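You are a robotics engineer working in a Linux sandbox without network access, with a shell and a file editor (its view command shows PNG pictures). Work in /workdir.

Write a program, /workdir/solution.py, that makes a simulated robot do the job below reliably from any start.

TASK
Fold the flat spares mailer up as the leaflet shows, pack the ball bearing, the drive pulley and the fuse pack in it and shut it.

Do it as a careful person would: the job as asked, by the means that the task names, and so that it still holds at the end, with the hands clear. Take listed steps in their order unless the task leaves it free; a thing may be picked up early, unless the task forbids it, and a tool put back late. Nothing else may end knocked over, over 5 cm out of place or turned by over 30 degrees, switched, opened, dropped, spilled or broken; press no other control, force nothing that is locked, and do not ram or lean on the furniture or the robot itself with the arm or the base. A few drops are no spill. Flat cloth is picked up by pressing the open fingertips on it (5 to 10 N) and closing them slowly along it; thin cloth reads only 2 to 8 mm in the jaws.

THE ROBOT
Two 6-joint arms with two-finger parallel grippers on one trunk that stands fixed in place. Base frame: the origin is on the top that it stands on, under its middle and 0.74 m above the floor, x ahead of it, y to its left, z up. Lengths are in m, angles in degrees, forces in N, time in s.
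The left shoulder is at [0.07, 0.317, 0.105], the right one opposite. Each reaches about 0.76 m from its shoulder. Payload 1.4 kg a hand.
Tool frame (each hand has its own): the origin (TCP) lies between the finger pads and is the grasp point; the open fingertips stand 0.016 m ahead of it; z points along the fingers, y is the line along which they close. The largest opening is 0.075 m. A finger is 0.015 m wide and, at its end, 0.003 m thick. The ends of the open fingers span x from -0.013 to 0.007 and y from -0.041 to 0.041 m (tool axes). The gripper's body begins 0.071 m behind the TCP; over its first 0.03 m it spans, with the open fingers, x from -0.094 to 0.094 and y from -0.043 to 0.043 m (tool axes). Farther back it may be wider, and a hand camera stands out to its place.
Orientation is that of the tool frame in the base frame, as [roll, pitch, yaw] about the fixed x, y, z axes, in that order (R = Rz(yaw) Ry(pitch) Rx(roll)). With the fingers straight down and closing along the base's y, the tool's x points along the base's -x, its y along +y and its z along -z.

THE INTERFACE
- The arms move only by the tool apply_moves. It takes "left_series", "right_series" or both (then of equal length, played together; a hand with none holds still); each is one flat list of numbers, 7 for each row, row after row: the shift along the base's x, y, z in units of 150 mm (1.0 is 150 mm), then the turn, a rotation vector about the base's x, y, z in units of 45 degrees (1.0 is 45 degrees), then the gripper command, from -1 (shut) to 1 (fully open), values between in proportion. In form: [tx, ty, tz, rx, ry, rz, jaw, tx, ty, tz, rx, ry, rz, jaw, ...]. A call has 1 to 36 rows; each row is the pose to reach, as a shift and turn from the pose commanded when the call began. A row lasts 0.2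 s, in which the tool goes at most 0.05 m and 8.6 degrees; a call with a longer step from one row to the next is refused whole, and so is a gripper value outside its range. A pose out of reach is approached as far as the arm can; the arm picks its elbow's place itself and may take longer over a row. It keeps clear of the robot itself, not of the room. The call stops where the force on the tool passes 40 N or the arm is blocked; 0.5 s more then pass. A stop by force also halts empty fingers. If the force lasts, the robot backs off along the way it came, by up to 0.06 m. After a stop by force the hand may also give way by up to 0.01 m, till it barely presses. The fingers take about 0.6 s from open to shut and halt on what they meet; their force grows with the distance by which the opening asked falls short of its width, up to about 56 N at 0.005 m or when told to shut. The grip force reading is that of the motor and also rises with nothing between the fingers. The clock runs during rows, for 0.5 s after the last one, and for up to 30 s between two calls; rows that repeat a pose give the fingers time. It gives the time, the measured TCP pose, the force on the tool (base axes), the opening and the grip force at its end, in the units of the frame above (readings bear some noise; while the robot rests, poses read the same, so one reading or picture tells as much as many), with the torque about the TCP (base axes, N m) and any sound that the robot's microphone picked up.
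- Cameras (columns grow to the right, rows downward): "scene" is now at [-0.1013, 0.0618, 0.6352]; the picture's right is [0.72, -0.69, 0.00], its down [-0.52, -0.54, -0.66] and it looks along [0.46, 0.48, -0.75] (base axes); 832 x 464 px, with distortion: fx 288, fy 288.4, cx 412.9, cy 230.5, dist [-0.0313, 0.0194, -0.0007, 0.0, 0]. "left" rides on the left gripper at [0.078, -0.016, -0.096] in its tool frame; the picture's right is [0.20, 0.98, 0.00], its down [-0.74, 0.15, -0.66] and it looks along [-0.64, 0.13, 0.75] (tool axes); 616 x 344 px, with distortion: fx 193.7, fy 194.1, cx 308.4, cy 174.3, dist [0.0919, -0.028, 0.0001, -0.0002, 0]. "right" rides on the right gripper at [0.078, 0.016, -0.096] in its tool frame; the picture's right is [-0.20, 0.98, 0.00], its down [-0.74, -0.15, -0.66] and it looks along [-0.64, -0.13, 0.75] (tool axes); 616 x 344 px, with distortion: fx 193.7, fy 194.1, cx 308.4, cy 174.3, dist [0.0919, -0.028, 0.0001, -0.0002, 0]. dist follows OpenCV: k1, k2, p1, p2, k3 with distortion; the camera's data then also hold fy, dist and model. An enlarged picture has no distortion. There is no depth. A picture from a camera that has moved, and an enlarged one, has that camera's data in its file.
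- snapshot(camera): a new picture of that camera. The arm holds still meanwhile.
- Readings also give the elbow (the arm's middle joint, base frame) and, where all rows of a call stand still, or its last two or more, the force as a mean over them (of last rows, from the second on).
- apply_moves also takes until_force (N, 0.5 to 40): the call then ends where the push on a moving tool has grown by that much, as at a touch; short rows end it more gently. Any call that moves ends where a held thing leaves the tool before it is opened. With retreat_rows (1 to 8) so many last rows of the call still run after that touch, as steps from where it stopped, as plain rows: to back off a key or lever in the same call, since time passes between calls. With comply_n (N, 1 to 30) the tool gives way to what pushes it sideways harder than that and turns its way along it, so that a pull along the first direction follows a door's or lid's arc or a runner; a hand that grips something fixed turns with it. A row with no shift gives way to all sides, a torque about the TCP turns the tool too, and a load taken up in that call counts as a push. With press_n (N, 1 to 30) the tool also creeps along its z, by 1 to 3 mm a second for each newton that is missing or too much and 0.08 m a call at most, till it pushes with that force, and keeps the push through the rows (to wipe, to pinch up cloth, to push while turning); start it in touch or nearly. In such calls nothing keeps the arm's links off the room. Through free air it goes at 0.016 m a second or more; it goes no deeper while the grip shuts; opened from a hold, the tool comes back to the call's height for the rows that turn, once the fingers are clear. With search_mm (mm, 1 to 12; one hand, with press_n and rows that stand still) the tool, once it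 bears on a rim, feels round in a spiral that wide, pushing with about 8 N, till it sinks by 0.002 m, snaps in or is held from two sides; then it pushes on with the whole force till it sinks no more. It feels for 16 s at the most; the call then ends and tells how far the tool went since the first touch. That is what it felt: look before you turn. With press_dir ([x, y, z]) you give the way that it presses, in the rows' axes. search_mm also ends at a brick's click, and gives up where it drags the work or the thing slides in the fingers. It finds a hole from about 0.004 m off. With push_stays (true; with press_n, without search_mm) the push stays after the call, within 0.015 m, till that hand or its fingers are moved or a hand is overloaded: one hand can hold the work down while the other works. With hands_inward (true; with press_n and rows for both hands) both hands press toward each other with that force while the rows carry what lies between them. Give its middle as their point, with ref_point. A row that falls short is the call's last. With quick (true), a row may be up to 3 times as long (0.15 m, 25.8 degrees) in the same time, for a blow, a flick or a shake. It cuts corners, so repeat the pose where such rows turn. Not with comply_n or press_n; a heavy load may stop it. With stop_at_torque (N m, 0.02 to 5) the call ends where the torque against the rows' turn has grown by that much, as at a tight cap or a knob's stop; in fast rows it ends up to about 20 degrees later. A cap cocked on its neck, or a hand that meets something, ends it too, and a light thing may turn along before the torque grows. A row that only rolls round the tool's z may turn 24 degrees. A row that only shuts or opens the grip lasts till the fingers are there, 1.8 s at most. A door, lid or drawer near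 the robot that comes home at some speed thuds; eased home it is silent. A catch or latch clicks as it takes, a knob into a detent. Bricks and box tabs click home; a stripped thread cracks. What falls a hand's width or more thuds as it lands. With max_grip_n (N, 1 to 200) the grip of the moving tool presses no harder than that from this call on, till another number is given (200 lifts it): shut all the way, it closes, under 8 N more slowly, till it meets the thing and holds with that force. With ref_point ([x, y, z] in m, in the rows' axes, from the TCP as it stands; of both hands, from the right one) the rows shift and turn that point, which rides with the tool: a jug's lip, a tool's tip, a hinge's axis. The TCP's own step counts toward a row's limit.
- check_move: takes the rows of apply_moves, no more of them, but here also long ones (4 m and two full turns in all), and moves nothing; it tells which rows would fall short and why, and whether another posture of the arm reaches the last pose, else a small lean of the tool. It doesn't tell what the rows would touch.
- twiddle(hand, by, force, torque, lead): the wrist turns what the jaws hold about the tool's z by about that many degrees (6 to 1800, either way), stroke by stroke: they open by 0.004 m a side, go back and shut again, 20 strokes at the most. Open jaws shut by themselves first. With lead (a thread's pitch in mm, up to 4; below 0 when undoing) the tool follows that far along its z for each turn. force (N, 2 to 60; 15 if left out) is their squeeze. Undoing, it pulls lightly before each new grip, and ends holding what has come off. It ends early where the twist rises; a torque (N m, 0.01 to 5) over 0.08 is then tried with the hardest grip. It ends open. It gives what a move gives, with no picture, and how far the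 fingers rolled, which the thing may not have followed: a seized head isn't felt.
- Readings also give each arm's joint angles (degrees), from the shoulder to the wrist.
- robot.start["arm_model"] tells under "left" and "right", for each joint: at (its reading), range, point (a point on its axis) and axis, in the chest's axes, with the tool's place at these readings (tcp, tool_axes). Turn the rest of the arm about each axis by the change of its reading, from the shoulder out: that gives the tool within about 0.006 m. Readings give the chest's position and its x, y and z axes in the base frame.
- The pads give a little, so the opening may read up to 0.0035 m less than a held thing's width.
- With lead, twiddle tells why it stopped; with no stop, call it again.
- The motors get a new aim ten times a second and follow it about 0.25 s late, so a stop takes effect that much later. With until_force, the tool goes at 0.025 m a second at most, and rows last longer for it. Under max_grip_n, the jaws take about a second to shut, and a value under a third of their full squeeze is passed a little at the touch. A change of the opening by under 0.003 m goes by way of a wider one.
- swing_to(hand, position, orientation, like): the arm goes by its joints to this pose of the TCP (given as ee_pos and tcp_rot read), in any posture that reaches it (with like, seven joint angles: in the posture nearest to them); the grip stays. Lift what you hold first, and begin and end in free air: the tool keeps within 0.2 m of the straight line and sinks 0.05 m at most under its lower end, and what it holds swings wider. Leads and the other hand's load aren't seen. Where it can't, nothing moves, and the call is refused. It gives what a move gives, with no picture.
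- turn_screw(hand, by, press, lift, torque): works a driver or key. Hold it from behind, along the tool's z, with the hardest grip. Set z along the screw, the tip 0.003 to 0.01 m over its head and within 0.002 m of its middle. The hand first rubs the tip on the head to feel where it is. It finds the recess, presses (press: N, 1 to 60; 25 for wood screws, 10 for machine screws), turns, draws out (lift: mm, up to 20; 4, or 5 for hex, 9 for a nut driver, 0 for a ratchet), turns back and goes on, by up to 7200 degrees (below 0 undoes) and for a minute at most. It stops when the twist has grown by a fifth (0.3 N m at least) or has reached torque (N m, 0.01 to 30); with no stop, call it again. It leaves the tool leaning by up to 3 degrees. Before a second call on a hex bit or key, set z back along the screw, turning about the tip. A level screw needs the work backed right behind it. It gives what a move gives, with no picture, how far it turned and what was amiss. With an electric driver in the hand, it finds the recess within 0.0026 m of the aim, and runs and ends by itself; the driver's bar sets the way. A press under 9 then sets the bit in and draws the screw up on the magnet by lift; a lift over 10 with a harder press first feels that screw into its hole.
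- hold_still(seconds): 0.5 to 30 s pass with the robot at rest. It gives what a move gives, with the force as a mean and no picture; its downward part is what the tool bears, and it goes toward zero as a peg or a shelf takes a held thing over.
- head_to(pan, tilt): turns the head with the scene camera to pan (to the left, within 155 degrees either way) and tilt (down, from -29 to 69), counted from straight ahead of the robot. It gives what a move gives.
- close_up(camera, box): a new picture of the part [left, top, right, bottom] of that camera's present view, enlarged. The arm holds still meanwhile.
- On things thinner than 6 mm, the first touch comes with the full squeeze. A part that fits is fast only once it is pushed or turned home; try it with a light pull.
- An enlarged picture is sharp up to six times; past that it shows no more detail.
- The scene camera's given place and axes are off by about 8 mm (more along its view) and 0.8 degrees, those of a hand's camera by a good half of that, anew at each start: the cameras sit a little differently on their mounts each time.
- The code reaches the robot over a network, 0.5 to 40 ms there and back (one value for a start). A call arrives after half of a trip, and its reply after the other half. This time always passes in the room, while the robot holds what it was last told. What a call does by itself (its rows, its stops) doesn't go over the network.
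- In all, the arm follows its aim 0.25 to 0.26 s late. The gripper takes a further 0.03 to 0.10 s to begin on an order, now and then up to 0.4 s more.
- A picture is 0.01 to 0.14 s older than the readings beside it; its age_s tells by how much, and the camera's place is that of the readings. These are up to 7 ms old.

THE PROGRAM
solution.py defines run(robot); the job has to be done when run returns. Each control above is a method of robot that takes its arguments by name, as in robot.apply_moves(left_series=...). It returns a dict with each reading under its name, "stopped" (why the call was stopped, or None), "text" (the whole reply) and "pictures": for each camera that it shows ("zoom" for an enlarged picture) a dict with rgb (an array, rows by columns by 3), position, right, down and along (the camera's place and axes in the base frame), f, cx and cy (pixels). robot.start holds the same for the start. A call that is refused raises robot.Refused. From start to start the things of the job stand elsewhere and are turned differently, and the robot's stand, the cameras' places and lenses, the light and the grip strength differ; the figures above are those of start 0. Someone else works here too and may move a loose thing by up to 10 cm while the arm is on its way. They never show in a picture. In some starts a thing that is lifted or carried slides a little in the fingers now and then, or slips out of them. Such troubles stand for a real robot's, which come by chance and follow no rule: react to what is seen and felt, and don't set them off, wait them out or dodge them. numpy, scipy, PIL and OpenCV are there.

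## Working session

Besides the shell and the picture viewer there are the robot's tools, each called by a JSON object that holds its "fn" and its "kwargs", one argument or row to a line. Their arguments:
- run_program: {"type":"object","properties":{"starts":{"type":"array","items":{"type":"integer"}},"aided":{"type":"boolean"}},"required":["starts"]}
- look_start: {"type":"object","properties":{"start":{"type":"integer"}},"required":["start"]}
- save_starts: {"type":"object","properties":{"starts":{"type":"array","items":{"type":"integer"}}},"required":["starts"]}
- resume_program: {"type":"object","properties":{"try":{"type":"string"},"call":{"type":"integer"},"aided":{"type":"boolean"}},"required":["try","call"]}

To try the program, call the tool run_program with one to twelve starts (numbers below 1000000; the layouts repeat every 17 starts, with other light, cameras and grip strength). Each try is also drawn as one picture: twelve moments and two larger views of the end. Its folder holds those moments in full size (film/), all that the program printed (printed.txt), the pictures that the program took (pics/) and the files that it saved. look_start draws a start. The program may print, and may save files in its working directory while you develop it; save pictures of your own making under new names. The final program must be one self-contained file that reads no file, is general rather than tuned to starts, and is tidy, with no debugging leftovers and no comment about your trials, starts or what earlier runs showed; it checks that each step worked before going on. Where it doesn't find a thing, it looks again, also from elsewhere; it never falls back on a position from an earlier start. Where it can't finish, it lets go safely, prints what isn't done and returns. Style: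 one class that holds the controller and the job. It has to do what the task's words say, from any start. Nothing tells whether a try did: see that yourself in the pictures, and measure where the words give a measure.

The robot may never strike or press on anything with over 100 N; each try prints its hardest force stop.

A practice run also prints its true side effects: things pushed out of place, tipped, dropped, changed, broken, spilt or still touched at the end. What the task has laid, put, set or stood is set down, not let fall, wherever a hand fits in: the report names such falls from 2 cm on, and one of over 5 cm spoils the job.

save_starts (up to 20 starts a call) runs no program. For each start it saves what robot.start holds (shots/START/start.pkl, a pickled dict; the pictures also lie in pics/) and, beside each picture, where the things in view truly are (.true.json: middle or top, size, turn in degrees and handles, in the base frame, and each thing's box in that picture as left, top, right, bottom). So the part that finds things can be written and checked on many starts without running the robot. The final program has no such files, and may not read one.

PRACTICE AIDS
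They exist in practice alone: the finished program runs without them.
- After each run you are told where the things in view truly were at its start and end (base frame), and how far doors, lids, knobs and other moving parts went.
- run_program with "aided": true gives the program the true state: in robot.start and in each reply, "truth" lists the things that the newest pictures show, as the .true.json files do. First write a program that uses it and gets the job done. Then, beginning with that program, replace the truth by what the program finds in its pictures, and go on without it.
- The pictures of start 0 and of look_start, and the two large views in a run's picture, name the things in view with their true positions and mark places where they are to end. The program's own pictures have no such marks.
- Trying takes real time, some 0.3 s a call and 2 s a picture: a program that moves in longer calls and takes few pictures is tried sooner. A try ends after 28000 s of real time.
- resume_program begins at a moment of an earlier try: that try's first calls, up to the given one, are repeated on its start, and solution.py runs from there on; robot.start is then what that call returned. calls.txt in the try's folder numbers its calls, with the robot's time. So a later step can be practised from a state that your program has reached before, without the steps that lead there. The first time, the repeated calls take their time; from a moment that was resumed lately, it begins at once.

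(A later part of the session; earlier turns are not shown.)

```bash
cd /workdir; cat src/d_fold.py
```

```text
    # ------------------------------------------------------------ folding

    def panel(self, name, angle=None):
        """Takes a panel's points from the flat blank to the base frame, with its own crease at this angle."""
        return flat_frame(self.place) @ folding(name, self.angles if angle is None else {**self.angles, name: angle})

    def wait(self, seconds):
        self.call('hold_still', seconds=seconds)

    def hold_down(self, hand, x, y, force=22, hold=(10, 22), z=CARD, point=(0, 0, 0)):
        """Presses the mailer onto the bench at a point on the hand's own side."""
        spot = self.at(SIDE[hand] * x, y, z)
        self.go(hand, *self.lift(hand, 70),
                dict(to=vec(*spot[:2], 70), axes=self.hold(hand, *hold), jaw=0, point=point, swing=True),
                dict(to=spot + (0, 0, 12)), dict(to=spot, speed=25), dict(force=(0, 0, -force)))

    def hold_wall(self, hand, y=-15, force=10):
        """Holds the mailer down by a finger laid across the top of a side, clear of the other hand's work."""
        self.hold_down(hand, 92, y, force, hold=(0, 70), z=50, point=(0, -6 * SIDE[hand], -14))

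    def pry_side(self, hand, force):
        """Lifts a side by the friction on its cut edge till it keeps a gap to the bench."""
        side, name, other = SIDE[hand], hand + ' side', OTHER[hand]

        def pry(angle):
            pose = self.panel(name, angle)
            return dict(to=apply(pose, (side * 141, 0, 0.5)), axes=self.hold(hand, 0, 5 - angle / 4),
                        force=pose[:3, :3] @ (-force * side, 0, min(5, 0.4 * angle)), speed=20)

        self.hold_down(other, 78, 0, 21)
        self.go(hand, to=self.at(side * 148, 0, 14), axes=self.hold(hand, 0, 5), point=(0, -39 * side, 0),
                jaw=OPEN, swing=True)
        self.settle(hand)
        self.go(hand, dict(to=self.at(side * 146, 0, -1), speed=20), dict(force=(0, 0, -2), rows=2))
        self.move(**{hand: dict(to=self.at(side * 141, 0, 0), force=self.toward(-force * side, 0, -2)),
                     other: dict(force=self.toward((force - 5) * side, 0, -21))})
        self.say('in', h=HANDS)  # DEV
        self.go(hand, *map(pry, range(0, 29, 4)))
        self.say('pried', h=hand)  # DEV
        slipped = side * self.in_box(self.tip(hand))[0] < 110
        if not slipped:
            self.wait(6)
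        self.say('held', h=hand)  # DEV
        self.move(**{hand: [dict(force=(0, 0, 0)), dict(to=self.at(side * 152, 0, 22))],
                     other: dict(force=self.toward(2 * side, 0, -21))})
        self.go(other, *self.lift(other, 25))
        if slipped:
            raise Failed(f'the finger slipped off the {name}')

    def raise_side(self, hand):
        side, name = SIDE[hand], hand + ' side'
        self.hold_down(OTHER[hand], 35, 0, 22)
        self.say('rests')  # DEV
        self.go(hand, to=self.at(side * 152, 0, 12), axes=self.hold(hand, 0, 58), jaw=0, point=(0, 0, 0), swing=True)
        self.settle(hand)
        self.go(hand, dict(to=self.at(side * 146, 0, 1), speed=20), dict(to=self.at(side * 125, 0, 1), speed=20))
        self.say('under', h=hand)  # DEV
        if side * self.in_box(self.tip(hand))[0] > 135:
            raise Failed(f'the finger did not get under the {name}')

        def push(angle, force):
            pose = self.panel(name, angle)
            return dict(to=apply(pose, (side * (125 + angle / 30), 0, -0.4)), force=pose[:3, 2] * force)

        self.go(hand, *[push(angle, 5 if angle < 60 else 3.5) for angle in range(15, 136, 10)])
        self.WATCH = (name, hand + ' back ear')  # DEV
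        self.ease(hand, push(142, 9), push(149, 11), dict(push(149, 11.5), rows=3), push(149, 9.8))
        self.wait(9)
        self.say('over', h=hand)  # DEV
        self.angles.update({name: 88.0, hand + ' front ear': -22.0, hand + ' back ear': -22.0})
        self.go(hand, push(140, 4), *[push(angle, 0) for angle in range(125, 60, -20)])

    def grip_pose(self, name, angle, spot, along, thumb):
        """Leg to a grip on a panel: the tips at `spot`, the fingers along one way, their straight edges another."""
        pose = self.panel(name, angle)
        along = unit(vec(*along))
        across = unit(np.cross(along, thumb))
        return dict(to=apply(pose, spot), axes=pose[:3, :3] @ np.array([np.cross(across, along), across, along]).T)

    def check_pinch(self, hand, name):
        self.say('pinched', h=hand)  # DEV
        if self.opening(hand) < 1:
            raise Failed(f'the fingers missed the {name}')

    def pinch_fold(self, hand, name, x, y, slants, first, most, last):
        """Pinches an ear or a wing at x, y from its outer edge, bends it too far, and lets go where it stays.

        Of the fingers' slants toward the base's middle, it takes the first that leaves the joints room.
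        """
        def grip(angle, slant, out=0):
            along = unit(vec(-np.sign(x), -np.sign(y) * slant, 0))
            return self.grip_pose(name, angle, vec(x, y, CARD / 2) - out * along, along, (0, -np.sign(y), 0))

        slant = max(slants, key=lambda slant: min(7, self.room(
            hand, [grip(first, slant, 38), grip(first, slant), grip(most, slant), grip(last, slant, 38)])))
        outside, astride = (dict(grip(first, slant), to=grip(min(first, self.angles[name] + 25), slant, out)['to'])
                            for out in (38, 0))
        self.go(hand, **outside, jaw=66, point=(0, 0, 0), swing=True)
        self.go(hand, astride, dict(grip(first, slant), jaw=0, rows=7), dict(rows=2))
        self.check_pinch(hand, name)
        self.go(hand, *[grip(angle, slant) for angle in np.linspace(first, most, 13)[1:]])
        self.wait(9)
        self.say('over', h=hand)  # DEV
        self.angles[name] = min(last, 0.59 * most)
        self.go(hand, *[grip(angle, slant) for angle in np.linspace(most, last, 7)[1:]],
                dict(jaw=26, rows=3), grip(last, slant, 38))

    def side_grip(self, hand, angle, y, depth):
        """Leg that sets the fingers astride the hand's own side, this far below its top."""
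        side = SIDE[hand]
        return self.grip_pose(hand + ' side', angle, (side * (139.7 - depth), y, CARD / 2), (-side, 0, 0), (0, -1, 0))

    def fold_ear(self, hand, end):
        """Folds an ear in while the other hand holds its own side, leant out of the way."""
        name, other, way = f'{hand} {end} ear', OTHER[hand], 1 if end == 'back' else -1

        def holder(angle, depth=18):
            return self.side_grip(other, angle, -30 * way, depth)

        self.go(other, dict(holder(85, -20), jaw=50, point=(0, 0, 0), swing=True), holder(85), dict(jaw=0, rows=4),
                holder(66))
        self.angles[hand + ' side'] = 83.0
        self.pinch_fold(hand, name, SIDE[hand] * 123, 100 * way, (0, 0.05, 0.1, 0.15, 0.2),
                        max(4, self.angles[name] + 20), 157, 93 + way)
        self.rest(hand)
        upright = 95 if self.angles[other + ' front ear'] > 60 else 91
        self.go(other, holder(upright), dict(jaw=25, rows=3), holder(91, -20))

    def straighten_side(self, hand):
        angle = self.angles[hand + ' side']
        self.go(hand, dict(self.side_grip(hand, angle, 0, -20), jaw=50, point=(0, 0, 0), swing=True),
                self.side_grip(hand, angle, 0, 18), dict(jaw=0, rows=4), self.side_grip(hand, 94, 0, 18), dict(rows=15),
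                dict(jaw=25, rows=3), self.side_grip(hand, 92, 0, -20))

    def front_pose(self, wall, roll):
        """Takes the inner wall's points to the base frame, for the front wall's angle and the roll over it."""
        return flat_frame(self.place) @ folding('inner', dict(front=wall, top=roll / 2, inner=roll / 2))

    def slip_under(self, hand, x, y, turn, lean, toward):
        """Lays a finger under a flat panel at x, y while the other hand lifts that end of the mailer."""
        side, other = SIDE[hand], OTHER[hand]

        def grip(depth):
            return self.side_grip(other, 90, 10 * np.sign(y), depth)

        raised = dict(to=grip(24)['to'] + (0, 0, 34), axes=rot(*self.toward(7 * np.sign(y), 0, 0)) @ grip(24)['axes'])
        self.move(**{other: dict(**grip(-25), jaw=50, point=(0, 0, 0), swing=True),
                     hand: dict(to=self.at(side * (x + 44), y, 40), axes=self.hold(hand, turn, lean - 8 * (y < 0), toward),
                                jaw=OPEN, point=(0, -39 * side * np.sign(y), 0), swing=True)})
        self.move(**{other: [grip(24), dict(jaw=0, rows=5), raised], hand: dict(to=self.at(side * (x + 44), y, 15))})
        self.say('lifted', h=HANDS)  # DEV
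        self.go(hand, dict(to=self.at(side * x, y, 15), axes=self.hold(hand, turn, lean, toward), speed=40),
                dict(to=self.at(side * x, y, 7), speed=20))
        self.go(other, {**grip(24), 'speed': 30}, dict(jaw=25, rows=3), grip(-25))
        self.say('down', h=HANDS)  # DEV

    def raise_front(self, hand, most=100):
        """Raises the front wall on one finger, then pinches the inner wall and breaks its crease."""
        side = SIDE[hand]
        self.hold_down(OTHER[hand], 40, 18, 20, hold=(90, 35, 90, -12))

        def push(wall):
            pose = self.front_pose(wall, 12)
            return dict(to=apply(pose, (side * 64, -144, min(-1, wall / 4 - 15))), force=3 * pose[:3, 2],
                        axes=self.hold(hand, 165 - wall * 5 / 6, 52 - wall / 6))

        def grip(wall, roll, force=0, depth=26):
            self.angles.update(front=wall, top=min(12, roll / 2))
            leg = self.grip_pose('inner', roll - self.angles['top'], (side * 60, depth - 168.4, CARD / 2),
                                 (-0.7 * side, 1, 0), (side, 0, 0))
            return dict(leg, force=-force * self.panel('front')[:3, 2])

        self.go(hand, *[push(wall) for wall in range(20, 81, 10)],
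                dict(grip(85, 0), point=(0, 0, 0), jaw=10), dict(jaw=0, rows=4))
        self.check_pinch(hand, 'inner wall')
        self.go(hand, *[grip(85 - roll / 2, roll, min(5, roll / 10)) for roll in np.linspace(0, most, 6)[1:]])
        self.wait(5)
        self.say('over', h=hand)  # DEV
        way_out = grip(40, 75, 2), grip(45, 52), dict(jaw=25, rows=3), grip(45, 52, depth=-15)
        self.angles.update(front=43, top=1, inner=53)
        self.go(hand, *way_out)
        self.say('free', h=hand)  # DEV

    def roll_front(self, hand):
        """Sweeps the inner wall over the ears with the far finger and squeezes it flat against them."""
        def fingers(near, far, z, push=0, press=0, rise=0):
            return dict(to=self.at(SIDE[hand] * 48, (near + far) / 2, z + rise / 2), jaw=np.hypot(far - near, rise), speed=40,
                        axes=self.hold(hand, 90, 30, 90, heading((far - near, rise))), force=self.toward(0, push, -press))

        if self.top_bent:
            # The inner wall overhangs the ears already, so the near finger raises the front wall under it.
            over, behind = fingers(-128, -88, 80, rise=28), fingers(-128, -88, 34, rise=28)
            path = [fingers(-100, -60, 35, 2, rise=28), fingers(-82, -42, 36, 3, rise=24), fingers(-72, -36, 36, 3, 2, 14),
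                    fingers(-77, -37, 38, 0, 8, 3)]
        else:
            # The more the inner wall is bent already, the less it lifts the front wall.
            lag = np.interp(self.angles['top'] + self.angles['inner'], (62, 76, 95), (0, 13, 17))
            over, behind = fingers(-134, -130, 105), fingers(-134, -130, 68)
            path = [fingers(-102 - lag, -98 - lag, 80 - lag, 2), fingers(-80 - lag, -64 - lag, 78 - lag, 2, 2),
                    fingers(-82 - lag, -44 - lag, 70 - 0.7 * lag, 2, 5), fingers(-87 - lag, -37 - lag, 57 - 0.4 * lag, 1, 7),
                    fingers(-79, -38, 43, -1, 9)]
        self.hold_down(OTHER[hand], 40, 18, 20, hold=(90, 35, 90, -12))
        self.go(hand, *self.lift(hand, 105), dict(over, swing=True), behind)
        self.ease(hand, *path, fingers(-75, -38, 28, -2, 8), fingers(-72, -40, 14, 0, 4))
        if self.tip(hand)[2] > 26:
            raise Failed('the inner wall does not go down')
        self.ease(hand, fingers(-71, -49, 12), fingers(-66, -66, 12), dict(rows=5))
        self.say('squeezed', h=hand)  # DEV
        if self.opening(hand) > 30:
            raise Failed('the inner wall has jammed between the fingers')
        self.top_bent = True
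        self.seat_tabs(hand)
        self.go(hand, jaw=30, rows=3)

    def seat_tabs(self, hand):
        """Presses on the wall's top with the other hand and eases the squeeze till both tabs click home."""
        self.angles.update(front=90, top=85, inner=95)
        for force in (21, 24, 27):
            with suppress(Failed):
                self.hold_down(OTHER[hand], 45, -63, force, hold=(0, 15), z=54)
                for jaw in (12, 0, 14, 0):
                    if self.clicks < 2:
                        self.ease(hand, dict(jaw=jaw, rows=5))
            if self.clicks > 1:
                break
        self.go(OTHER[hand], *self.lift(OTHER[hand], 80))

    def press_front(self):
        """Presses the latched wall's top level with both hands."""
        for hand in HANDS:
            self.hold_down(hand, 55, -63, 8, hold=(0, 20), z=52)
        self.move(**{hand: dict(force=(0, 0, -18)) for hand in HANDS})
        self.wait(4)

    def raise_back(self, hand):
        """Raises the back wall and the lid on a finger under the flap, then pinches the flap and folds it."""
        side = SIDE[hand]
        self.hold_down(OTHER[hand], 25, 0, 20, hold=(90, 35, 90, 9))

        def carry(wall):
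            self.angles.update(back=wall, lid=6)
            pose = self.panel('flap')
            return dict(to=apply(pose, (side * 55, 270, min(-1, (wall - 84) / 6))), force=1.5 * pose[:3, 2],
                        axes=self.hold(hand, 1.17 * wall - 15, 56 + wall / 9, 75 + 0.17 * wall))

        def grip(wall, flap, out=0):
            self.angles.update(back=wall, lid=3, flap=flap)
            return self.grip_pose('flap', flap, (side * (55 + out), 270, CARD / 2), (-3.5 * side, -1, 0), (0, -1, 0))

        self.ease(hand, *[carry(wall) for wall in np.linspace(12, 86, 7)])
        self.go(hand, dict(grip(88, 0), point=(0, 0, 0), jaw=10, speed=40), dict(jaw=0, rows=4))
        self.check_pinch(hand, 'flap')
        self.wait(6)
        self.ease(hand, *[dict(grip(np.interp(flap, (10, 50, 127), (72, 52, 38)), flap), force=(0, 0, 0))
                          for flap in np.linspace(10, 127, 9)])
        self.wait(8)
        self.go(hand, grip(41, 110), grip(44, 92), grip(46, 76), dict(jaw=25, rows=3), grip(46, 76, 45))
        self.angles['lid'] = 0.0

    def fold_wing(self, hand, wing):
        if hand == wing:
            self.pinch_fold(hand, wing + ' wing', SIDE[wing] * 108, 185, (-0.05, -0.1, 0, -0.15, -0.2), 22, 119, 70)
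        else:
            over = dict(to=self.at(SIDE[hand] * 90, 60, 150), axes=self.hold(hand, 0, 35, 0), swing=True)
            self.go(hand, over)
            self.pinch_fold(hand, wing + ' wing', SIDE[wing] * 104, 157, (-0.17, -0.1, -0.25, -0.05), 96, 156, 97)
            self.go(hand, over)

    def shut_lid(self, hand):
        """Swings the lid over on the far finger, tucks the flap in with the near one and lowers both."""
        side, other, wall, lid = SIDE[hand], OTHER[hand], self.angles['back'], self.angles['lid']

        def push(wall, lid, force, y=207, jaw=OPEN):
            self.angles.update(back=wall, lid=lid)
            pose = self.panel('lid')
            x, gap, drag, lean = (np.interp(wall + lid, (35, 90, 120, 140), values) for values in (
                (62, 58, 52, 48), (-15, -1, -2, -3), (0, 0, -0.2, -0.3), (58, 62, 50, 35)))
            axes, point = self.hold(hand, min(90, wall + lid), lean), (0, -39 * side, 0)
            if not jaw:
                gap, drag, axes, point = -5, 0.4, self.hold(hand, 45, 55), (0, 0, 0)
            return dict(to=apply(pose, (side * x, y, gap)), axes=axes, jaw=jaw, point=point,
                        force=force * pose[:3, :3] @ (0, drag, 1))

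        def tuck(lid, flap, force, reach=27, spare=0):
            self.angles.update(back=90, lid=lid, flap=flap)
            far = apply(folding('lid', self.angles), (side * 48, 208, -3))
            near = apply(folding('flap', self.angles), (side * 48, 245.2 + reach, 0))
            jaw = min(OPEN, norm(far - near) + spare)
            return dict(to=self.at(*(far + unit(near - far) * jaw / 2)), jaw=jaw, point=(0, 0, 0), speed=30, rows=2,
                        axes=self.hold(hand, 90, 35, 90, heading((far - near)[1:])), force=force * self.panel('lid')[:3, 2])

        shares = np.linspace(0, 1, 5)
        if lid < 38:
            behind, *path = [push(wall - 3 + share * (93 - wall), lid + 6 * share, 2.3 * share) for share in shares]
            path += [push(90, angle, 2.5) for angle in (20, 30, 40, 50) if angle > lid + 6]
        else:
            # A lid that is bent already is pushed near its crease, or its wings would jam on the ears.
            behind, *path = [push(wall - 8 + share * (98 - wall), lid, 4 * share, 136, 0) for share in shares]
            path += [push(90, 59, force, y, 0) for y, force in ((160, 3), (185, 2.5), (207, 2.2))]
            path += [dict(path[-1], jaw=OPEN, point=(0, -39 * side, 0), speed=25)]
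        self.hold_wall(other, -48, 17)
        # A side that leans in catches the wing, so the holding finger draws it outward.
        self.go(other, to=self.target(other)[:3, 3] + self.toward(-2 * side, 0, 0), force=self.toward(-3 * side, 0, -17))
        self.go(hand, dict(behind, to=behind['to'] + self.toward(55 * side, 0, 15), swing=True), behind)
        self.ease(hand, *path, tuck(59, 74, 2.5, spare=25))
        wings_went_in = self.tip(hand)[2] < 106
        if wings_went_in:
            self.ease(hand, tuck(60, 78, 2.5), tuck(61, 94, 2.5), tuck(62, 108, 2.5))
            self.go(other, dict(force=(0, 0, 0)), dict(to=self.at(-125 * side, -45, 54)))
            self.ease(hand, tuck(67, 109, 2.5), tuck(71, 109, 2.5), tuck(75, 107, 2.5, 23), tuck(78, 102, 3, 15),
                      tuck(81, 96, 3.5, 4, 2), tuck(85, 92, 4, -6, 3), tuck(91, 90, 4, -11, 3))
            self.wait(8)
            self.say('low', h=hand)  # DEV
            self.ease(hand, dict(to=self.target(hand)[:3, 3] + (0, 0, 24), force=(0, 0, 0), speed=10))
        self.go(hand, dict(jaw=OPEN), *self.lift(hand, 175))

    def press_lid(self, hand):
        """Presses the lid level with the front wall, a fingertip on each."""
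        self.go(hand, dict(to=self.at(0, -54, 95), axes=self.hold(hand, 90, 20, 90, -3), jaw=21, point=(0, 0, 0), swing=True),
                dict(to=self.at(0, -54, 66)))
        self.settle(hand, within=1.5)
        self.ease(hand, dict(to=self.at(0, -54, 52), speed=15), dict(force=(0, 0, -6)))
        self.wait(8)
        self.say('pressed', h=hand)  # DEV
        if self.tip(hand)[2] > 58:
            raise Failed('the lid does not go down level')
        self.go(hand, dict(to=self.at(0, -54, 64), force=(0, 0, 0), speed=10))
        self.go(hand, *self.lift(hand, 110))
```

```bash
cd /workdir; cat src/f_job.py; cat src/c_bench.py
```

```text
    # ------------------------------------------------------------ the job

    def observe(self, *options):
        """Finds the mailer anew. Each option bounds some creases; the one best borne out gives their angles."""
        options = options or ({},)
        extremes = [{**self.angles, **{name: bounds[end] for name, bounds in ranges.items()}}
                    for ranges in options for end in (0, 1)]
        points = np.vstack([apply(flat_frame(self.place) @ folding(name, angles), EDGES[name][0])
                            for name in PANELS for angles in extremes])
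        for slide, margin in ((32, vec(12, 0, 0)), (112, vec(100, 100, 0))):
            view = self.look_at(np.vstack([points - margin, points + margin]))
            fits = [(*fit_mailer(view, self.place, self.angles, ranges, slide), ranges) for ranges in options]
            [self.compare(*fit) for fit in fits]  # DEV
            evidence, borne, place, angles, ranges = max(fits, key=lambda fit: fit[0])
            if borne > 0.88 and evidence > 70:
                break
        if borne < 0.7 or evidence < 20:
            raise Failed('the mailer is not to be made out')
        self.place = place
        self.angles.update({name: angles[name] for name in ranges})
        return ranges

    def slide_tray(self, hands, goal):
        """Pinches a standing side and slides the mailer to a place by it."""
        def grip(hand, depth):
            return self.side_grip(hand, 88, -10, depth)

        hand = max(hands, key=lambda hand: self.room(hand, [grip(hand, -25)]))
        self.go(hand, dict(grip(hand, -25), jaw=36, point=(0, 0, 0), swing=True), grip(hand, 20), dict(jaw=0, rows=5))
        self.place = goal
        self.go(hand, dict(grip(hand, 20), speed=40), dict(rows=2), dict(jaw=25, rows=3), grip(hand, -25))

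    def recentre(self, step):
        """Brings the mailer to its spot for a step, unless it lies near enough."""
        goal, standing = self.spot(step), [hand for hand in HANDS if self.angles[hand + ' side'] > 60]
        for _ in range(2):
            if norm((goal - self.place) / ((8, 10, 3) if self.tight_side else (16, 28, 8))) < 1:
                return
            self.say('recentre', goal - self.place)  # DEV
            if not standing:
                return self.drag_blank()
            self.attempt(self.slide_tray, standing, goal)
            self.observe()

    def attempt(self, step, *arguments):
        """Runs a step and takes the hands away. Tells whether it ran through."""
        try:
            step(*arguments)
            self.rest()
            return True
        except (Failed, self.robot.Refused) as trouble:
            print(f'A step was cut short: {trouble}')
            self.say('TROUBLE', step.__name__, str(trouble)[:160])  # DEV
            self.let_go()
            return False

    def insist(self, spot, step, least, *options):
        """Repeats a step till it has bent the creases and the picture shows them folded as far as `least` asks."""
        def folded():
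            return all(self.angles[name] >= angle for name, angle in least.items())

        if folded(): return  # DEV
        bent = False
        for tries in range(4):
            if tries: self.again(list(least))  # DEV
            self.recentre(spot)
            self.attempt(step)
            bent = bent or folded()
            self.observe(*options)
            if bent and folded():
                return
        raise Failed(f'the {" or the ".join(least)} does not stay folded')

    def clear_spot(self):
        """Sees what room there is for the work, and parks the parts that lie there or on the blank's way."""
        in_the_way = MAP_GRID[(self.clear < 0) & (self.inland > 50) & (norm(MAP_GRID - WORK_SPOT[:2] - (100, 0)) < 210)]
        if len(in_the_way) > 350:
            self.tight_side = 'left' if in_the_way[:, 1].mean() > 0 else 'right'
        goal = self.spot('blank')
        first, last = (apply(flat_frame(place), BLANK_MIDDLE) for place in (self.place, goal))
        turn = wrap(goal[2] - self.place[2])
        poses = [frame(first + min(1, share) * (last - first), rot(z=self.place[2] + max(0, share - 1) * turn))
                 for share in np.linspace(0, 2, 41)]
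        from_work = distance_from(footprint(*[apply(pose, OUTLINE - BLANK_MIDDLE) for pose in poses],
                                            *[apply(flat_frame(self.spot(step)), OUTLINE) for step in TIGHT_SPOTS],
                                            apply(flat_frame(goal), ELBOW_ROOM)))
        self.say('spot', goal, len(in_the_way));self.drawmap('map.png', from_work == 0)  # DEV
        for name in sorted(self.parts, key=lambda name: norm((self.parts[name] - goal)[:2]), reverse=True):
            for _ in range(4):
                if name not in self.parts:
                    self.seek_part(name)
                if (on_map(from_work, self.parts[name]) > 34
                        or self.attempt(lambda: self.park(name, *self.pick_up(name, self.plan_grip(name)), from_work))):
                    break

    def lay_out(self):
        self.clear_spot()
        self.say('cleared')  # DEV
        self.drag_blank()
        self.say('dragged')  # DEV
        self.calibrate()
        self.drag_blank()
        if self.T: self.tie()  # DEV

    def fold_sides(self):
        def pry():
            for force in (14.5, 15.5, 16.5):
                pried = self.attempt(self.pry_side, hand, force)
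                self.observe({hand + ' side': (0, 15 if pried else 95)})
                if pried or self.angles[hand + ' side'] > 20:
                    return

        def step():
            if hand in tried and self.angles[hand + ' side'] < 20:
                pry()
            tried.add(hand)
            self.raise_side(hand)

        tried = set()
        for hand in HANDS:
            pry()
        for hand in HANDS:
            self.insist('blank', step, {hand + ' side': 80},
                        {hand + ' side': (0, 95), hand + ' front ear': (-50, 5), hand + ' back ear': (-50, 5)})

    def fold_ears(self):
        for hand in HANDS[::-1]:
            for end in ('back', 'front'):
                name = f'{hand} {end} ear'
                self.insist(name, lambda: self.fold_ear(hand, end), {name: 87}, {**STANDING_SIDES, name: (-50, 110)})

    def fold_front(self):
        def lift():
            self.slip_under(first, 64, -144, 165, 52, 90)
            self.raise_front(first)

        first = self.tight_side or 'right'
        self.WATCH = ('front', 'top', 'inner', 'right front ear', 'right side')  # DEV
        self.insist('front', lift, dict(front=28, inner=40), dict(STANDING_SIDES, front=(40, 46), inner=(50, 60)),
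                    dict(STANDING_SIDES, front=(0, 70), inner=(0, 75)))
        self.clicks = 0
        for tries in range(4):
            if tries: self.again('latch')  # DEV
            self.recentre('front')
            for leaning in [hand for hand in HANDS if self.angles[hand + ' side'] < 80]:
                self.say('straighten', leaning)  # DEV
                self.attempt(self.straighten_side, leaning)
                self.observe(STANDING_SIDES)
            self.attempt(self.roll_front, OTHER[first] if tries % 2 and not self.tight_side else first)
            self.observe(dict(front=(88, 90), top=(84, 86), inner=(94, 96)),
                         dict(STANDING_SIDES, front=(30, 60), top=(0, 35), inner=(40, 80)))
            if self.angles['front'] < 82:
                self.clicks = 0
            elif self.clicks > 1:
                break
        if self.angles['front'] < 82:
            raise Failed("the front wall's tabs do not take")
        self.angles.update(front=89.5, top=84, inner=95.5,
                           **{f'{hand} {name}': 89.5 for hand in HANDS for name in ('side', 'front ear')})
        self.attempt(self.press_front)
        self.observe()

    def fold_back(self):
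        def step():
            self.slip_under(hand, 55, 270, -15, 56, 75)
            self.raise_back(hand)

        hand = OTHER.get(self.tight_side, 'right')
        self.WATCH = ('back', 'lid', 'flap')  # DEV
        self.insist('back', step, dict(back=25, flap=55), dict(back=(0, 60), flap=(0, 90)))

    def fold_wings(self):
        def begin():
            self.insist('wings up', lambda: self.fold_wing(wing, wing), {name: 58}, {'back': (20, 55), name: (0, 85)})

        def finish():
            if self.angles[name] < 50:
                begin()
                self.recentre('wings over')
            self.fold_wing(OTHER[wing], wing)

        wings = {wing: wing + ' wing' for wing in HANDS}
        for wing, name in wings.items():
            begin()
        for wing, name in wings.items():
            self.angles[name] = min(self.angles[name], 72)
            self.insist('wings over', finish, {name: 80}, {'back': (20, 55), name: (40, 100)})

    def packed(self, name, slack):
        """Whether the head sees a part near its place in the tray, clear of where the wings and the flap go."""
        view = self.look_at(apply(flat_frame(self.place), circle(120, 20)))
        if not self.see_part(name, view, self.place, CARD, within=7):
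            return False
        x, y, _ = self.in_box(self.parts[name] * (1, 1, 0))
        return abs(x) < 60 and -31 < y < 44 and norm(vec(x, y) - PARTS[name]['slot'][:2]) < slack

    def pack(self):
        for name in PARTS:
            for tries in range(9):
                if name not in self.parts:
                    self.seek_part(name)
                self.recentre('tray')
                self.attempt(self.put_in, name)
                self.observe()
                if self.packed(name, 20 if tries < 3 else np.inf):
                    break
            else:
                raise Failed(f'the {name} would not go into the mailer')

    def lid_is_down(self):
        down = dict(back=(85, 89), lid=(82, 95), flap=(85, 92))
        sprung = [dict(back=(34, 56), lid=(lid, lid + 12), flap=(74, 76)) for lid in range(0, 60, 12)]
        return self.observe(down, *sprung) is down

    def shut(self):
        self.WATCH = ('back', 'lid', 'flap', 'left side', 'right side')  # DEV
        hand, down = OTHER.get(self.tight_side, 'right'), False
        for tries in range(4):
            if tries: self.again('shut')  # DEV
            if not down:
                self.recentre('tray')
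                self.attempt(self.shut_lid, hand)
                if not self.lid_is_down():
                    continue
            pressed = self.attempt(self.press_lid, hand)
            down = self.lid_is_down()
            if pressed and down:
                return
        raise Failed('the lid does not stay shut')

    def work(self):
        """Does the stages in their order. If one can't be done, lets go and tells what is left."""
        stages = {'finding the things': self.survey, 'laying out the blank': self.lay_out,
                  'the sides': self.fold_sides, 'the ears': self.fold_ears, 'the front wall': self.fold_front,
                  'the back wall and the flap': self.fold_back, 'the wings': self.fold_wings,
                  'packing the parts': self.pack, 'shutting the lid': self.shut}
        for done, stage in enumerate(stages.values()):
            if done < self.FROM: continue  # DEV
            try:
                stage()
                self.say('OK', done, stage.__name__)  # DEV
            except (Failed, self.robot.Refused) as trouble:
                self.say('FAILED', str(trouble)[:150])  # DEV
                self.let_go()
                print(f'Stopped: {trouble}. Not done: {", ".join(list(stages)[done:])}.')
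                return
        print('The mailer is folded, packed and shut.')

    # ------------------------------------------------------------ the bench and the parts

    def outlooks(self):
        """Gives one camera after another to look over the bench with: the head, past each arm in turn, then the hands."""
        self.rest()
        for pan in (HEAD_POSE['pan'], 55, -50):
            self.turn_head(pan, HEAD_POSE['tilt'])
            yield 'scene'
        for hand, side in SIDE.items():
            self.go(hand, to=vec(250, 100 * side, 125), axes=pointing(65 * side, 15, 65 * side), swing=True)
            self.turn_head(-50 * side, 48)
            yield 'scene'
            self.rest(hand)
        for hand, side in SIDE.items():
            for turn in (80, -80):
                self.go(hand, dict(self.home(hand), axes=pointing(turn)))
                yield hand
            for turn in (0, 35 * side, -35 * side):
                self.go(hand, to=ARM_BASE[hand] + rot(z=turn) @ (215, 0, 30), axes=pointing(turn), jaw=0, swing=True)
                yield hand
            self.rest(hand)

    def see_part(self, name, view, near, floor=0.0, within=3.5):
        """Takes a part's place from a near or enlarged picture, if that shows it whole."""
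        found = find_part(view, name, square_grid(near, 150, 1.0), floor)
        self.note('see', name, *found[:1])  # DEV
        if found and found[0][0] < within:
            self.parts[name] = found[0][1]
            return True
        return False

    def spot_parts(self, camera):
        """Takes a closer look at whatever has the colour of a missing part."""
        view = self.overview if camera == 'scene' else self.look(camera)
        for name in [name for name in PARTS if name not in self.parts]:
            tried = []
            for _, place in find_part(view, name, square_grid(vec(250, 0), 850, 2.5)):
                if len(tried) < 3 and all(norm((place - other)[:2]) > 50 for other in tried):
                    tried.append(place)
                    closer = self.look_at(apply(flat_frame(place), circle(75, 9))) if camera == 'scene' else view
                    if self.see_part(name, closer, place):
                        break

    def survey(self):
        """Finds the blank and the parts, and maps the bench's edges and what stands on it."""
        plans = []
        for camera in self.outlooks():
            if camera == 'scene':
                if self.place is None:
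                    self.locate_blank()
                plan = plan_view(self.overview, MAP_GRID, 0)
                hidden = arm_shadow(self.overview, {hand: self.joints(hand) for hand in HANDS})
                plans.append((plan, (distance_from(plan.sum(-1) == 0) > 12) & ~hidden))
            self.spot_parts(camera)
            if len(plans) == 5 and len(self.parts) == len(PARTS):
                break
        self.rest()
        self.turn_head(**HEAD_POSE)
        if self.place is None:
            raise Failed('the flat mailer is not to be seen')
        from_blank = distance_from(footprint(apply(flat_frame(self.place), OUTLINE)))
        from_parts = distance_from(footprint(*[apply(flat_frame(place), circle(30, 0)) for place in self.parts.values()]))
        self.bare = bare_bench(plans, abs(from_blank - 32) < 20)
        corners = MAP_GRID[self.bare]
        bench = footprint(corners[ConvexHull(corners).vertices])
        self.inland = distance_from(~bench) - distance_from(bench)
        clutter = np.any([seen for _, seen in plans], 0) & ~self.bare
        clutter &= (self.inland > 12) & (from_blank > 20) & (from_parts > 35)
        self.clear = distance_from(distance_from(~clutter) > 10) - 10
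        self.bare |= (from_blank < 20) | (from_parts < 20)

    def seek_part(self, name):
        self.parts.pop(name, None)
        for camera in self.outlooks():
            self.spot_parts(camera)
            if name in self.parts:
                break
        self.rest()
        self.turn_head(**HEAD_POSE)
        if name not in self.parts:
            raise Failed(f'the {name} is not to be seen')

    def inside_tray(self, points):
        """How far inside the tray's walls points lie."""
        x, y, _ = self.in_box(points).T
        return np.minimum(91 - abs(x), 63 - abs(y))

    def floor(self, name):
        """The height of what a part lies on."""
        return CARD if self.angles['front'] and self.inside_tray(self.parts[name] * (1, 1, 0)) > 0 else 0.0

    def grip_room(self, hand, name, spot, axes):
        """How much room a hand has at a part on the bench: to its joints' ends, itself, the mast and other things."""
        pose = frame((*spot[:2], 4), axes)
        bulk = apply(pose, HAND_BULK)
        fingers = apply(pose, [(x, y, 0) for x in (-20, 6) for y in (-45, 45)])[:, :2]
        wall_room = np.inf
        if self.angles['front']:
            girth = apply(pose, [(x, y * (PARTS[name]['width'] / 2 + 22), -47) for x in (-50, 6) for y in (-1, 1)])
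            wall_room = 2 * (np.sign(self.inside_tray(pose[:3, 3])) * self.inside_tray(girth)).min()
        return min(wall_room, 3 * self.room(hand, [dict(to=pose[:3, 3] + (0, 0, z), axes=axes) for z in (0, 80)]),
                   *[foot_room(arm, pose) for arm in HANDS], 3 * bulk[:, 2].min() - 40,
                   norm(bulk[:, None] - np.linspace(*MAST, 12)).min() - 45,
                   self.berth(hand, self.home(hand), dict(to=pose[:3, 3], axes=axes)) + 5,
                   *[2 * norm(fingers - place[:2]).min() - 60 for other, place in self.parts.items() if other != name])

    def in_vain(self, spot, turn=None):
        """How often a hand has gone for a part at this spot already, if given with about this turn."""
        return sum(norm(spot[:2] - place[:2]) < 15 and (turn is None or abs(wrap(turn - tried)) < 30)
                   for place, tried in self.grips_tried)

    def best_grip(self, name, spot, hands, leans, turns=range(0, 360, 20)):
        """The room, hand, turn, lean and opening of the best grip on a part that lies at this spot."""
        def merit(room, hand, turn, lean):
            outward = spot[:2] - ARM_BASE[hand][:2]
            return (min(room, 40) + min(room, 80) / 10 - lean / 2 - norm(outward) / 30
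                    - abs(wrap(turn - heading(outward))) / 20 - 12 * self.in_vain(spot, turn))

        grips = [(self.grip_room(hand, name, spot, pointing(turn, lean, turn)), hand, turn, lean)
                 for hand in hands for turn in turns for lean in leans]
        grips = sorted((grip for grip in grips if grip[0] > -10), key=lambda grip: -merit(*grip))
        for spare, margin, count in ((35, 14, 10), (14, 14, 10), (14, 4, 30), (12, 0, 60)):
            for room, hand, turn, lean in grips[:count]:
                jaw = min(OPEN, PARTS[name]['width'] + min(spare, 14 + max(room, 0)))
                way_down = [dict(to=vec(*spot[:2], z), axes=pointing(turn, lean, turn)) for z in (80, 0)]
                if self.passable(hand, [self.home(hand), *way_down], jaw, margin):
                    return min(room, spare / 3 + margin), hand, turn, lean, jaw
        return -np.inf, hands[0], turns[0], leans[0], OPEN

    def plan_grip(self, name):
        """The hand, turn, lean and opening to take a part with, upright if it can be. None if there is no way."""
        spot = self.parts[name]
        turns = spot[2] + vec(0, 180) if name == 'fuse pack' else range(0, 360, 20)
        room, *grip = self.best_grip(name, spot, HANDS, [0], turns)
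        if room < 12 and not self.floor(name):
            room, *grip = self.best_grip(name, spot, HANDS, (0, 12, 24, 36), turns)
        self.say('pick', name, spot, room, *grip)  # DEV
        return grip if room > -10 else None

    def draw_out(self, name):
        """Slides a part toward open bench under one fingertip. Tells whether there was a way to."""
        def openness(way):
            spot = first + 70 * way
            reach = min(norm((spot - base)[:2]) for base in ARM_BASE.values())
            return min(reach - 165, 500 - reach, norm(spot) - 100, on_map(self.inland, spot) - 30,
                       on_map(self.clear, spot) - 50, -self.inside_tray(spot) - 50)

        def stroke(way, turn, lean, finger):
            rim = max(PARTS[name]['shape'] * (1, 1, 0) @ rot(z=self.parts[name][2]).T, key=way.dot)
            touch = vec(*self.parts[name][:2], PART_HEIGHT) + rim - 13 * unit(rim)
            return [dict(to=to, axes=pointing(turn, lean, turn), point=vec(0, finger, 0))
                    for to in (touch + (0, 0, 50), touch, touch + 70 * way)]

        def merit(hand, way, turn, lean, finger):
            touch = stroke(way, turn, lean, finger)[1]
            room = self.grip_room(hand, name, touch['to'] - finger * touch['axes'][:, 1], touch['axes'])
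            return openness(way) + min(room, 40) - 12 * self.in_vain(first, turn) if room > -10 else -np.inf

        first = self.parts[name] * (1, 1, 0)
        strokes = [(hand, way, turn, lean, finger) for way in sorted(circle(1, 0)[::2], key=openness)[-3:]
                   for hand in HANDS for turn in range(0, 360, 15) for lean in (0, 25, 45) for finger in (39, -39)]
        merits = np.array([merit(*choice) for choice in strokes])
        for best in np.argsort(-merits)[:min(80, np.isfinite(merits).sum())]:
            hand, way, turn, lean, finger = strokes[best]
            if self.passable(hand, [self.home(hand), *stroke(way, turn, lean, finger)], OPEN, 6):
                break
        else:
            self.say('no stroke', np.isfinite(merits).sum())  # DEV
            return False
        self.say('draw', name, merits[best], merits.max(), hand, heading(way), turn, lean, finger)  # DEV
        self.grips_tried.append((first, turn))
        self.go(hand, **stroke(way, turn, lean, finger)[0], jaw=OPEN, swing=True)
        self.sight_part(hand, name)
        over, touch, end = stroke(way, turn, lean, finger)
        self.say('from', self.parts[name], touch['to'])  # DEV
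        del self.parts[name]
        self.go(hand, over, dict(to=touch['to'] + (0, 0, 12)), dict(touch, speed=25), dict(force=(0, 0, -5), rows=2),
                dict(force=2.5 * way + (0, 0, -5)), dict(end, speed=30), dict(rows=2))
        self.say('drawn', self.tip(hand), self.reading[hand + '_force'])  # DEV
        self.go(hand, to=self.tip(hand), force=(0, 0, 0))
        return True

    def sight_part(self, hand, name):
        """Takes a part's place anew from the hand that hovers over it."""
        expected, floor = self.parts[name], self.floor(name)
        self.settle(hand, within=2)
        if not self.angles['front'] and self.target(hand)[2, 3] > 60:
            self.sight_blank(hand)
        if not self.see_part(name, self.look(hand), expected, floor, within=5):
            del self.parts[name]
            raise Failed(f'the {name} is no longer there')
        if norm((self.parts[name] - expected)[:2]) > 40:
            raise Failed(f'the {name} has moved')

    def pick_up(self, name, grip):
        """Grips a part and lifts it a little. Gives the hand and its lean."""
        if not grip:
            raise Failed(f'the {name} is out of reach')
        hand, turn, lean, jaw = grip
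        square, first, floor = name == 'fuse pack', self.parts[name], self.floor(name)
        self.grips_tried.append((first, turn))

        def above(height):
            x, y, yaw = self.parts[name]
            twist = turn + square * wrap(2 * (yaw - first[2])) / 2
            return dict(to=vec(x, y, floor + height), axes=pointing(twist, lean, twist))

        self.go(hand, **above(80), jaw=jaw, point=GRIP_POINT, swing=True)
        for height in (56 if floor else 34, 4):
            self.sight_part(hand, name)
            self.go(hand, dict(above(self.target(hand)[2, 3] - floor), jaw=jaw), above(height))
        self.go(hand, dict(rows=1), dict(jaw=0, rows=7), dict(rows=2))
        self.say('gripped', self.parts[name], self.tip(hand), self.opening(hand))  # DEV
        self.check_grip(hand, name)
        self.carrying = hand, [dict(above(70), swing=True), above(15), dict(above(4), speed=25)]
        self.go(hand, above(40))
        return hand, lean

    def check_grip(self, hand, name):
        if abs(self.opening(hand) - PARTS[name]['width']) > 9:
            self.parts.pop(name)
            raise Failed(f'the {name} is not in the fingers')

    def set_down(self, hand, name, spot, axes):
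        """Lowers the held part onto a spot, allowing for how it sits in the fingers, and lets go."""
        height = self.target(hand)[2, 3]
        self.settle(hand, within=2)
        self.check_grip(hand, name)
        tip, slid = self.tip(hand), 0.0
        if self.see_part(name, self.look(hand), tip, tip[2] - 4):
            slid = np.clip((self.parts[name] - tip)[:2] @ axes[:2, 0], -12, 12)
        self.say('slid', slid)  # DEV
        aim = spot - slid * axes[:, 0] * (1, 1, 0)
        self.go(hand, dict(to=vec(*aim[:2], height)), dict(to=aim + (0, 0, 14)),
                dict(to=aim + (0, 0, 3), force=(0, 0, -1), speed=25), dict(rows=2))
        self.carrying = None
        self.parts[name] = vec(*spot[:2], heading(axes[:, 0]))
        self.go(hand, dict(jaw=PARTS[name]['width'] + 9, rows=5), dict(rows=3), *self.lift(hand, 80))

    def park(self, name, hand, lean, from_work):
        """Sets the held part down on bare bench, clear of the work and within easy reach."""
        reach = norm(MAP_GRID - ARM_BASE[hand][:2])
        room = np.min([from_work - 45, self.inland - 50, self.clear - 70, distance_from(~self.bare) - 15, reach - 160,
                       350 - reach, norm(MAP_GRID * (1, 0.7)) - 135, MAP_GRID[..., 0] - 10,
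                       *[norm(MAP_GRID - place[:2]) - 85 for other, place in self.parts.items() if other != name]], 0)
        merit = np.minimum(room, 15) - norm(MAP_GRID - self.parts[name][:2]) / 60
        choices = []
        for _ in range(8):
            spot = MAP_GRID.reshape(-1, 2)[merit.argmax()]
            grip_room, _, turn, *_ = self.best_grip(name, spot, [hand], [lean])
            choices.append((merit.max() + min(grip_room, 25), *spot, turn))
            merit[norm(MAP_GRID - spot) < 50] = -np.inf
        _, x, y, turn = max(choices)
        self.say('park', max(choices))  # DEV
        self.swing_round(hand, to=vec(x, y, 45), axes=pointing(turn, lean, turn))
        self.set_down(hand, name, vec(x, y, 0), pointing(turn, lean, turn))

    def put_in(self, name):
        """Sets a part into the tray. One that no upright hand can take is only brought within easier reach."""
        grip = self.plan_grip(name)
        if not self.floor(name) and (not grip or self.in_vain(self.parts[name]) > 2) and self.draw_out(name):
            return
        hand, lean = self.pick_up(name, grip)
        if lean:
            return self.park(name, hand, lean, distance_from(footprint(apply(flat_frame(self.place), circle(190, 0)))))
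        x, y, turn = PARTS[name]['slot']
        axes = self.hold(hand, turn)
        near = norm((self.parts[name] - self.at(0, 40, 0))[:2]) < 280
        self.go(hand, *self.lift(hand, 80 if near else 40))
        self.swing_round(hand, to=self.at(150 * SIDE[hand], 0, 80), axes=axes)
        self.go(hand, dict(to=self.at(x, y, 78), swing=True), dict(to=self.at(x, y, 62)))
        self.set_down(hand, name, self.at(x, y, CARD), axes)
```

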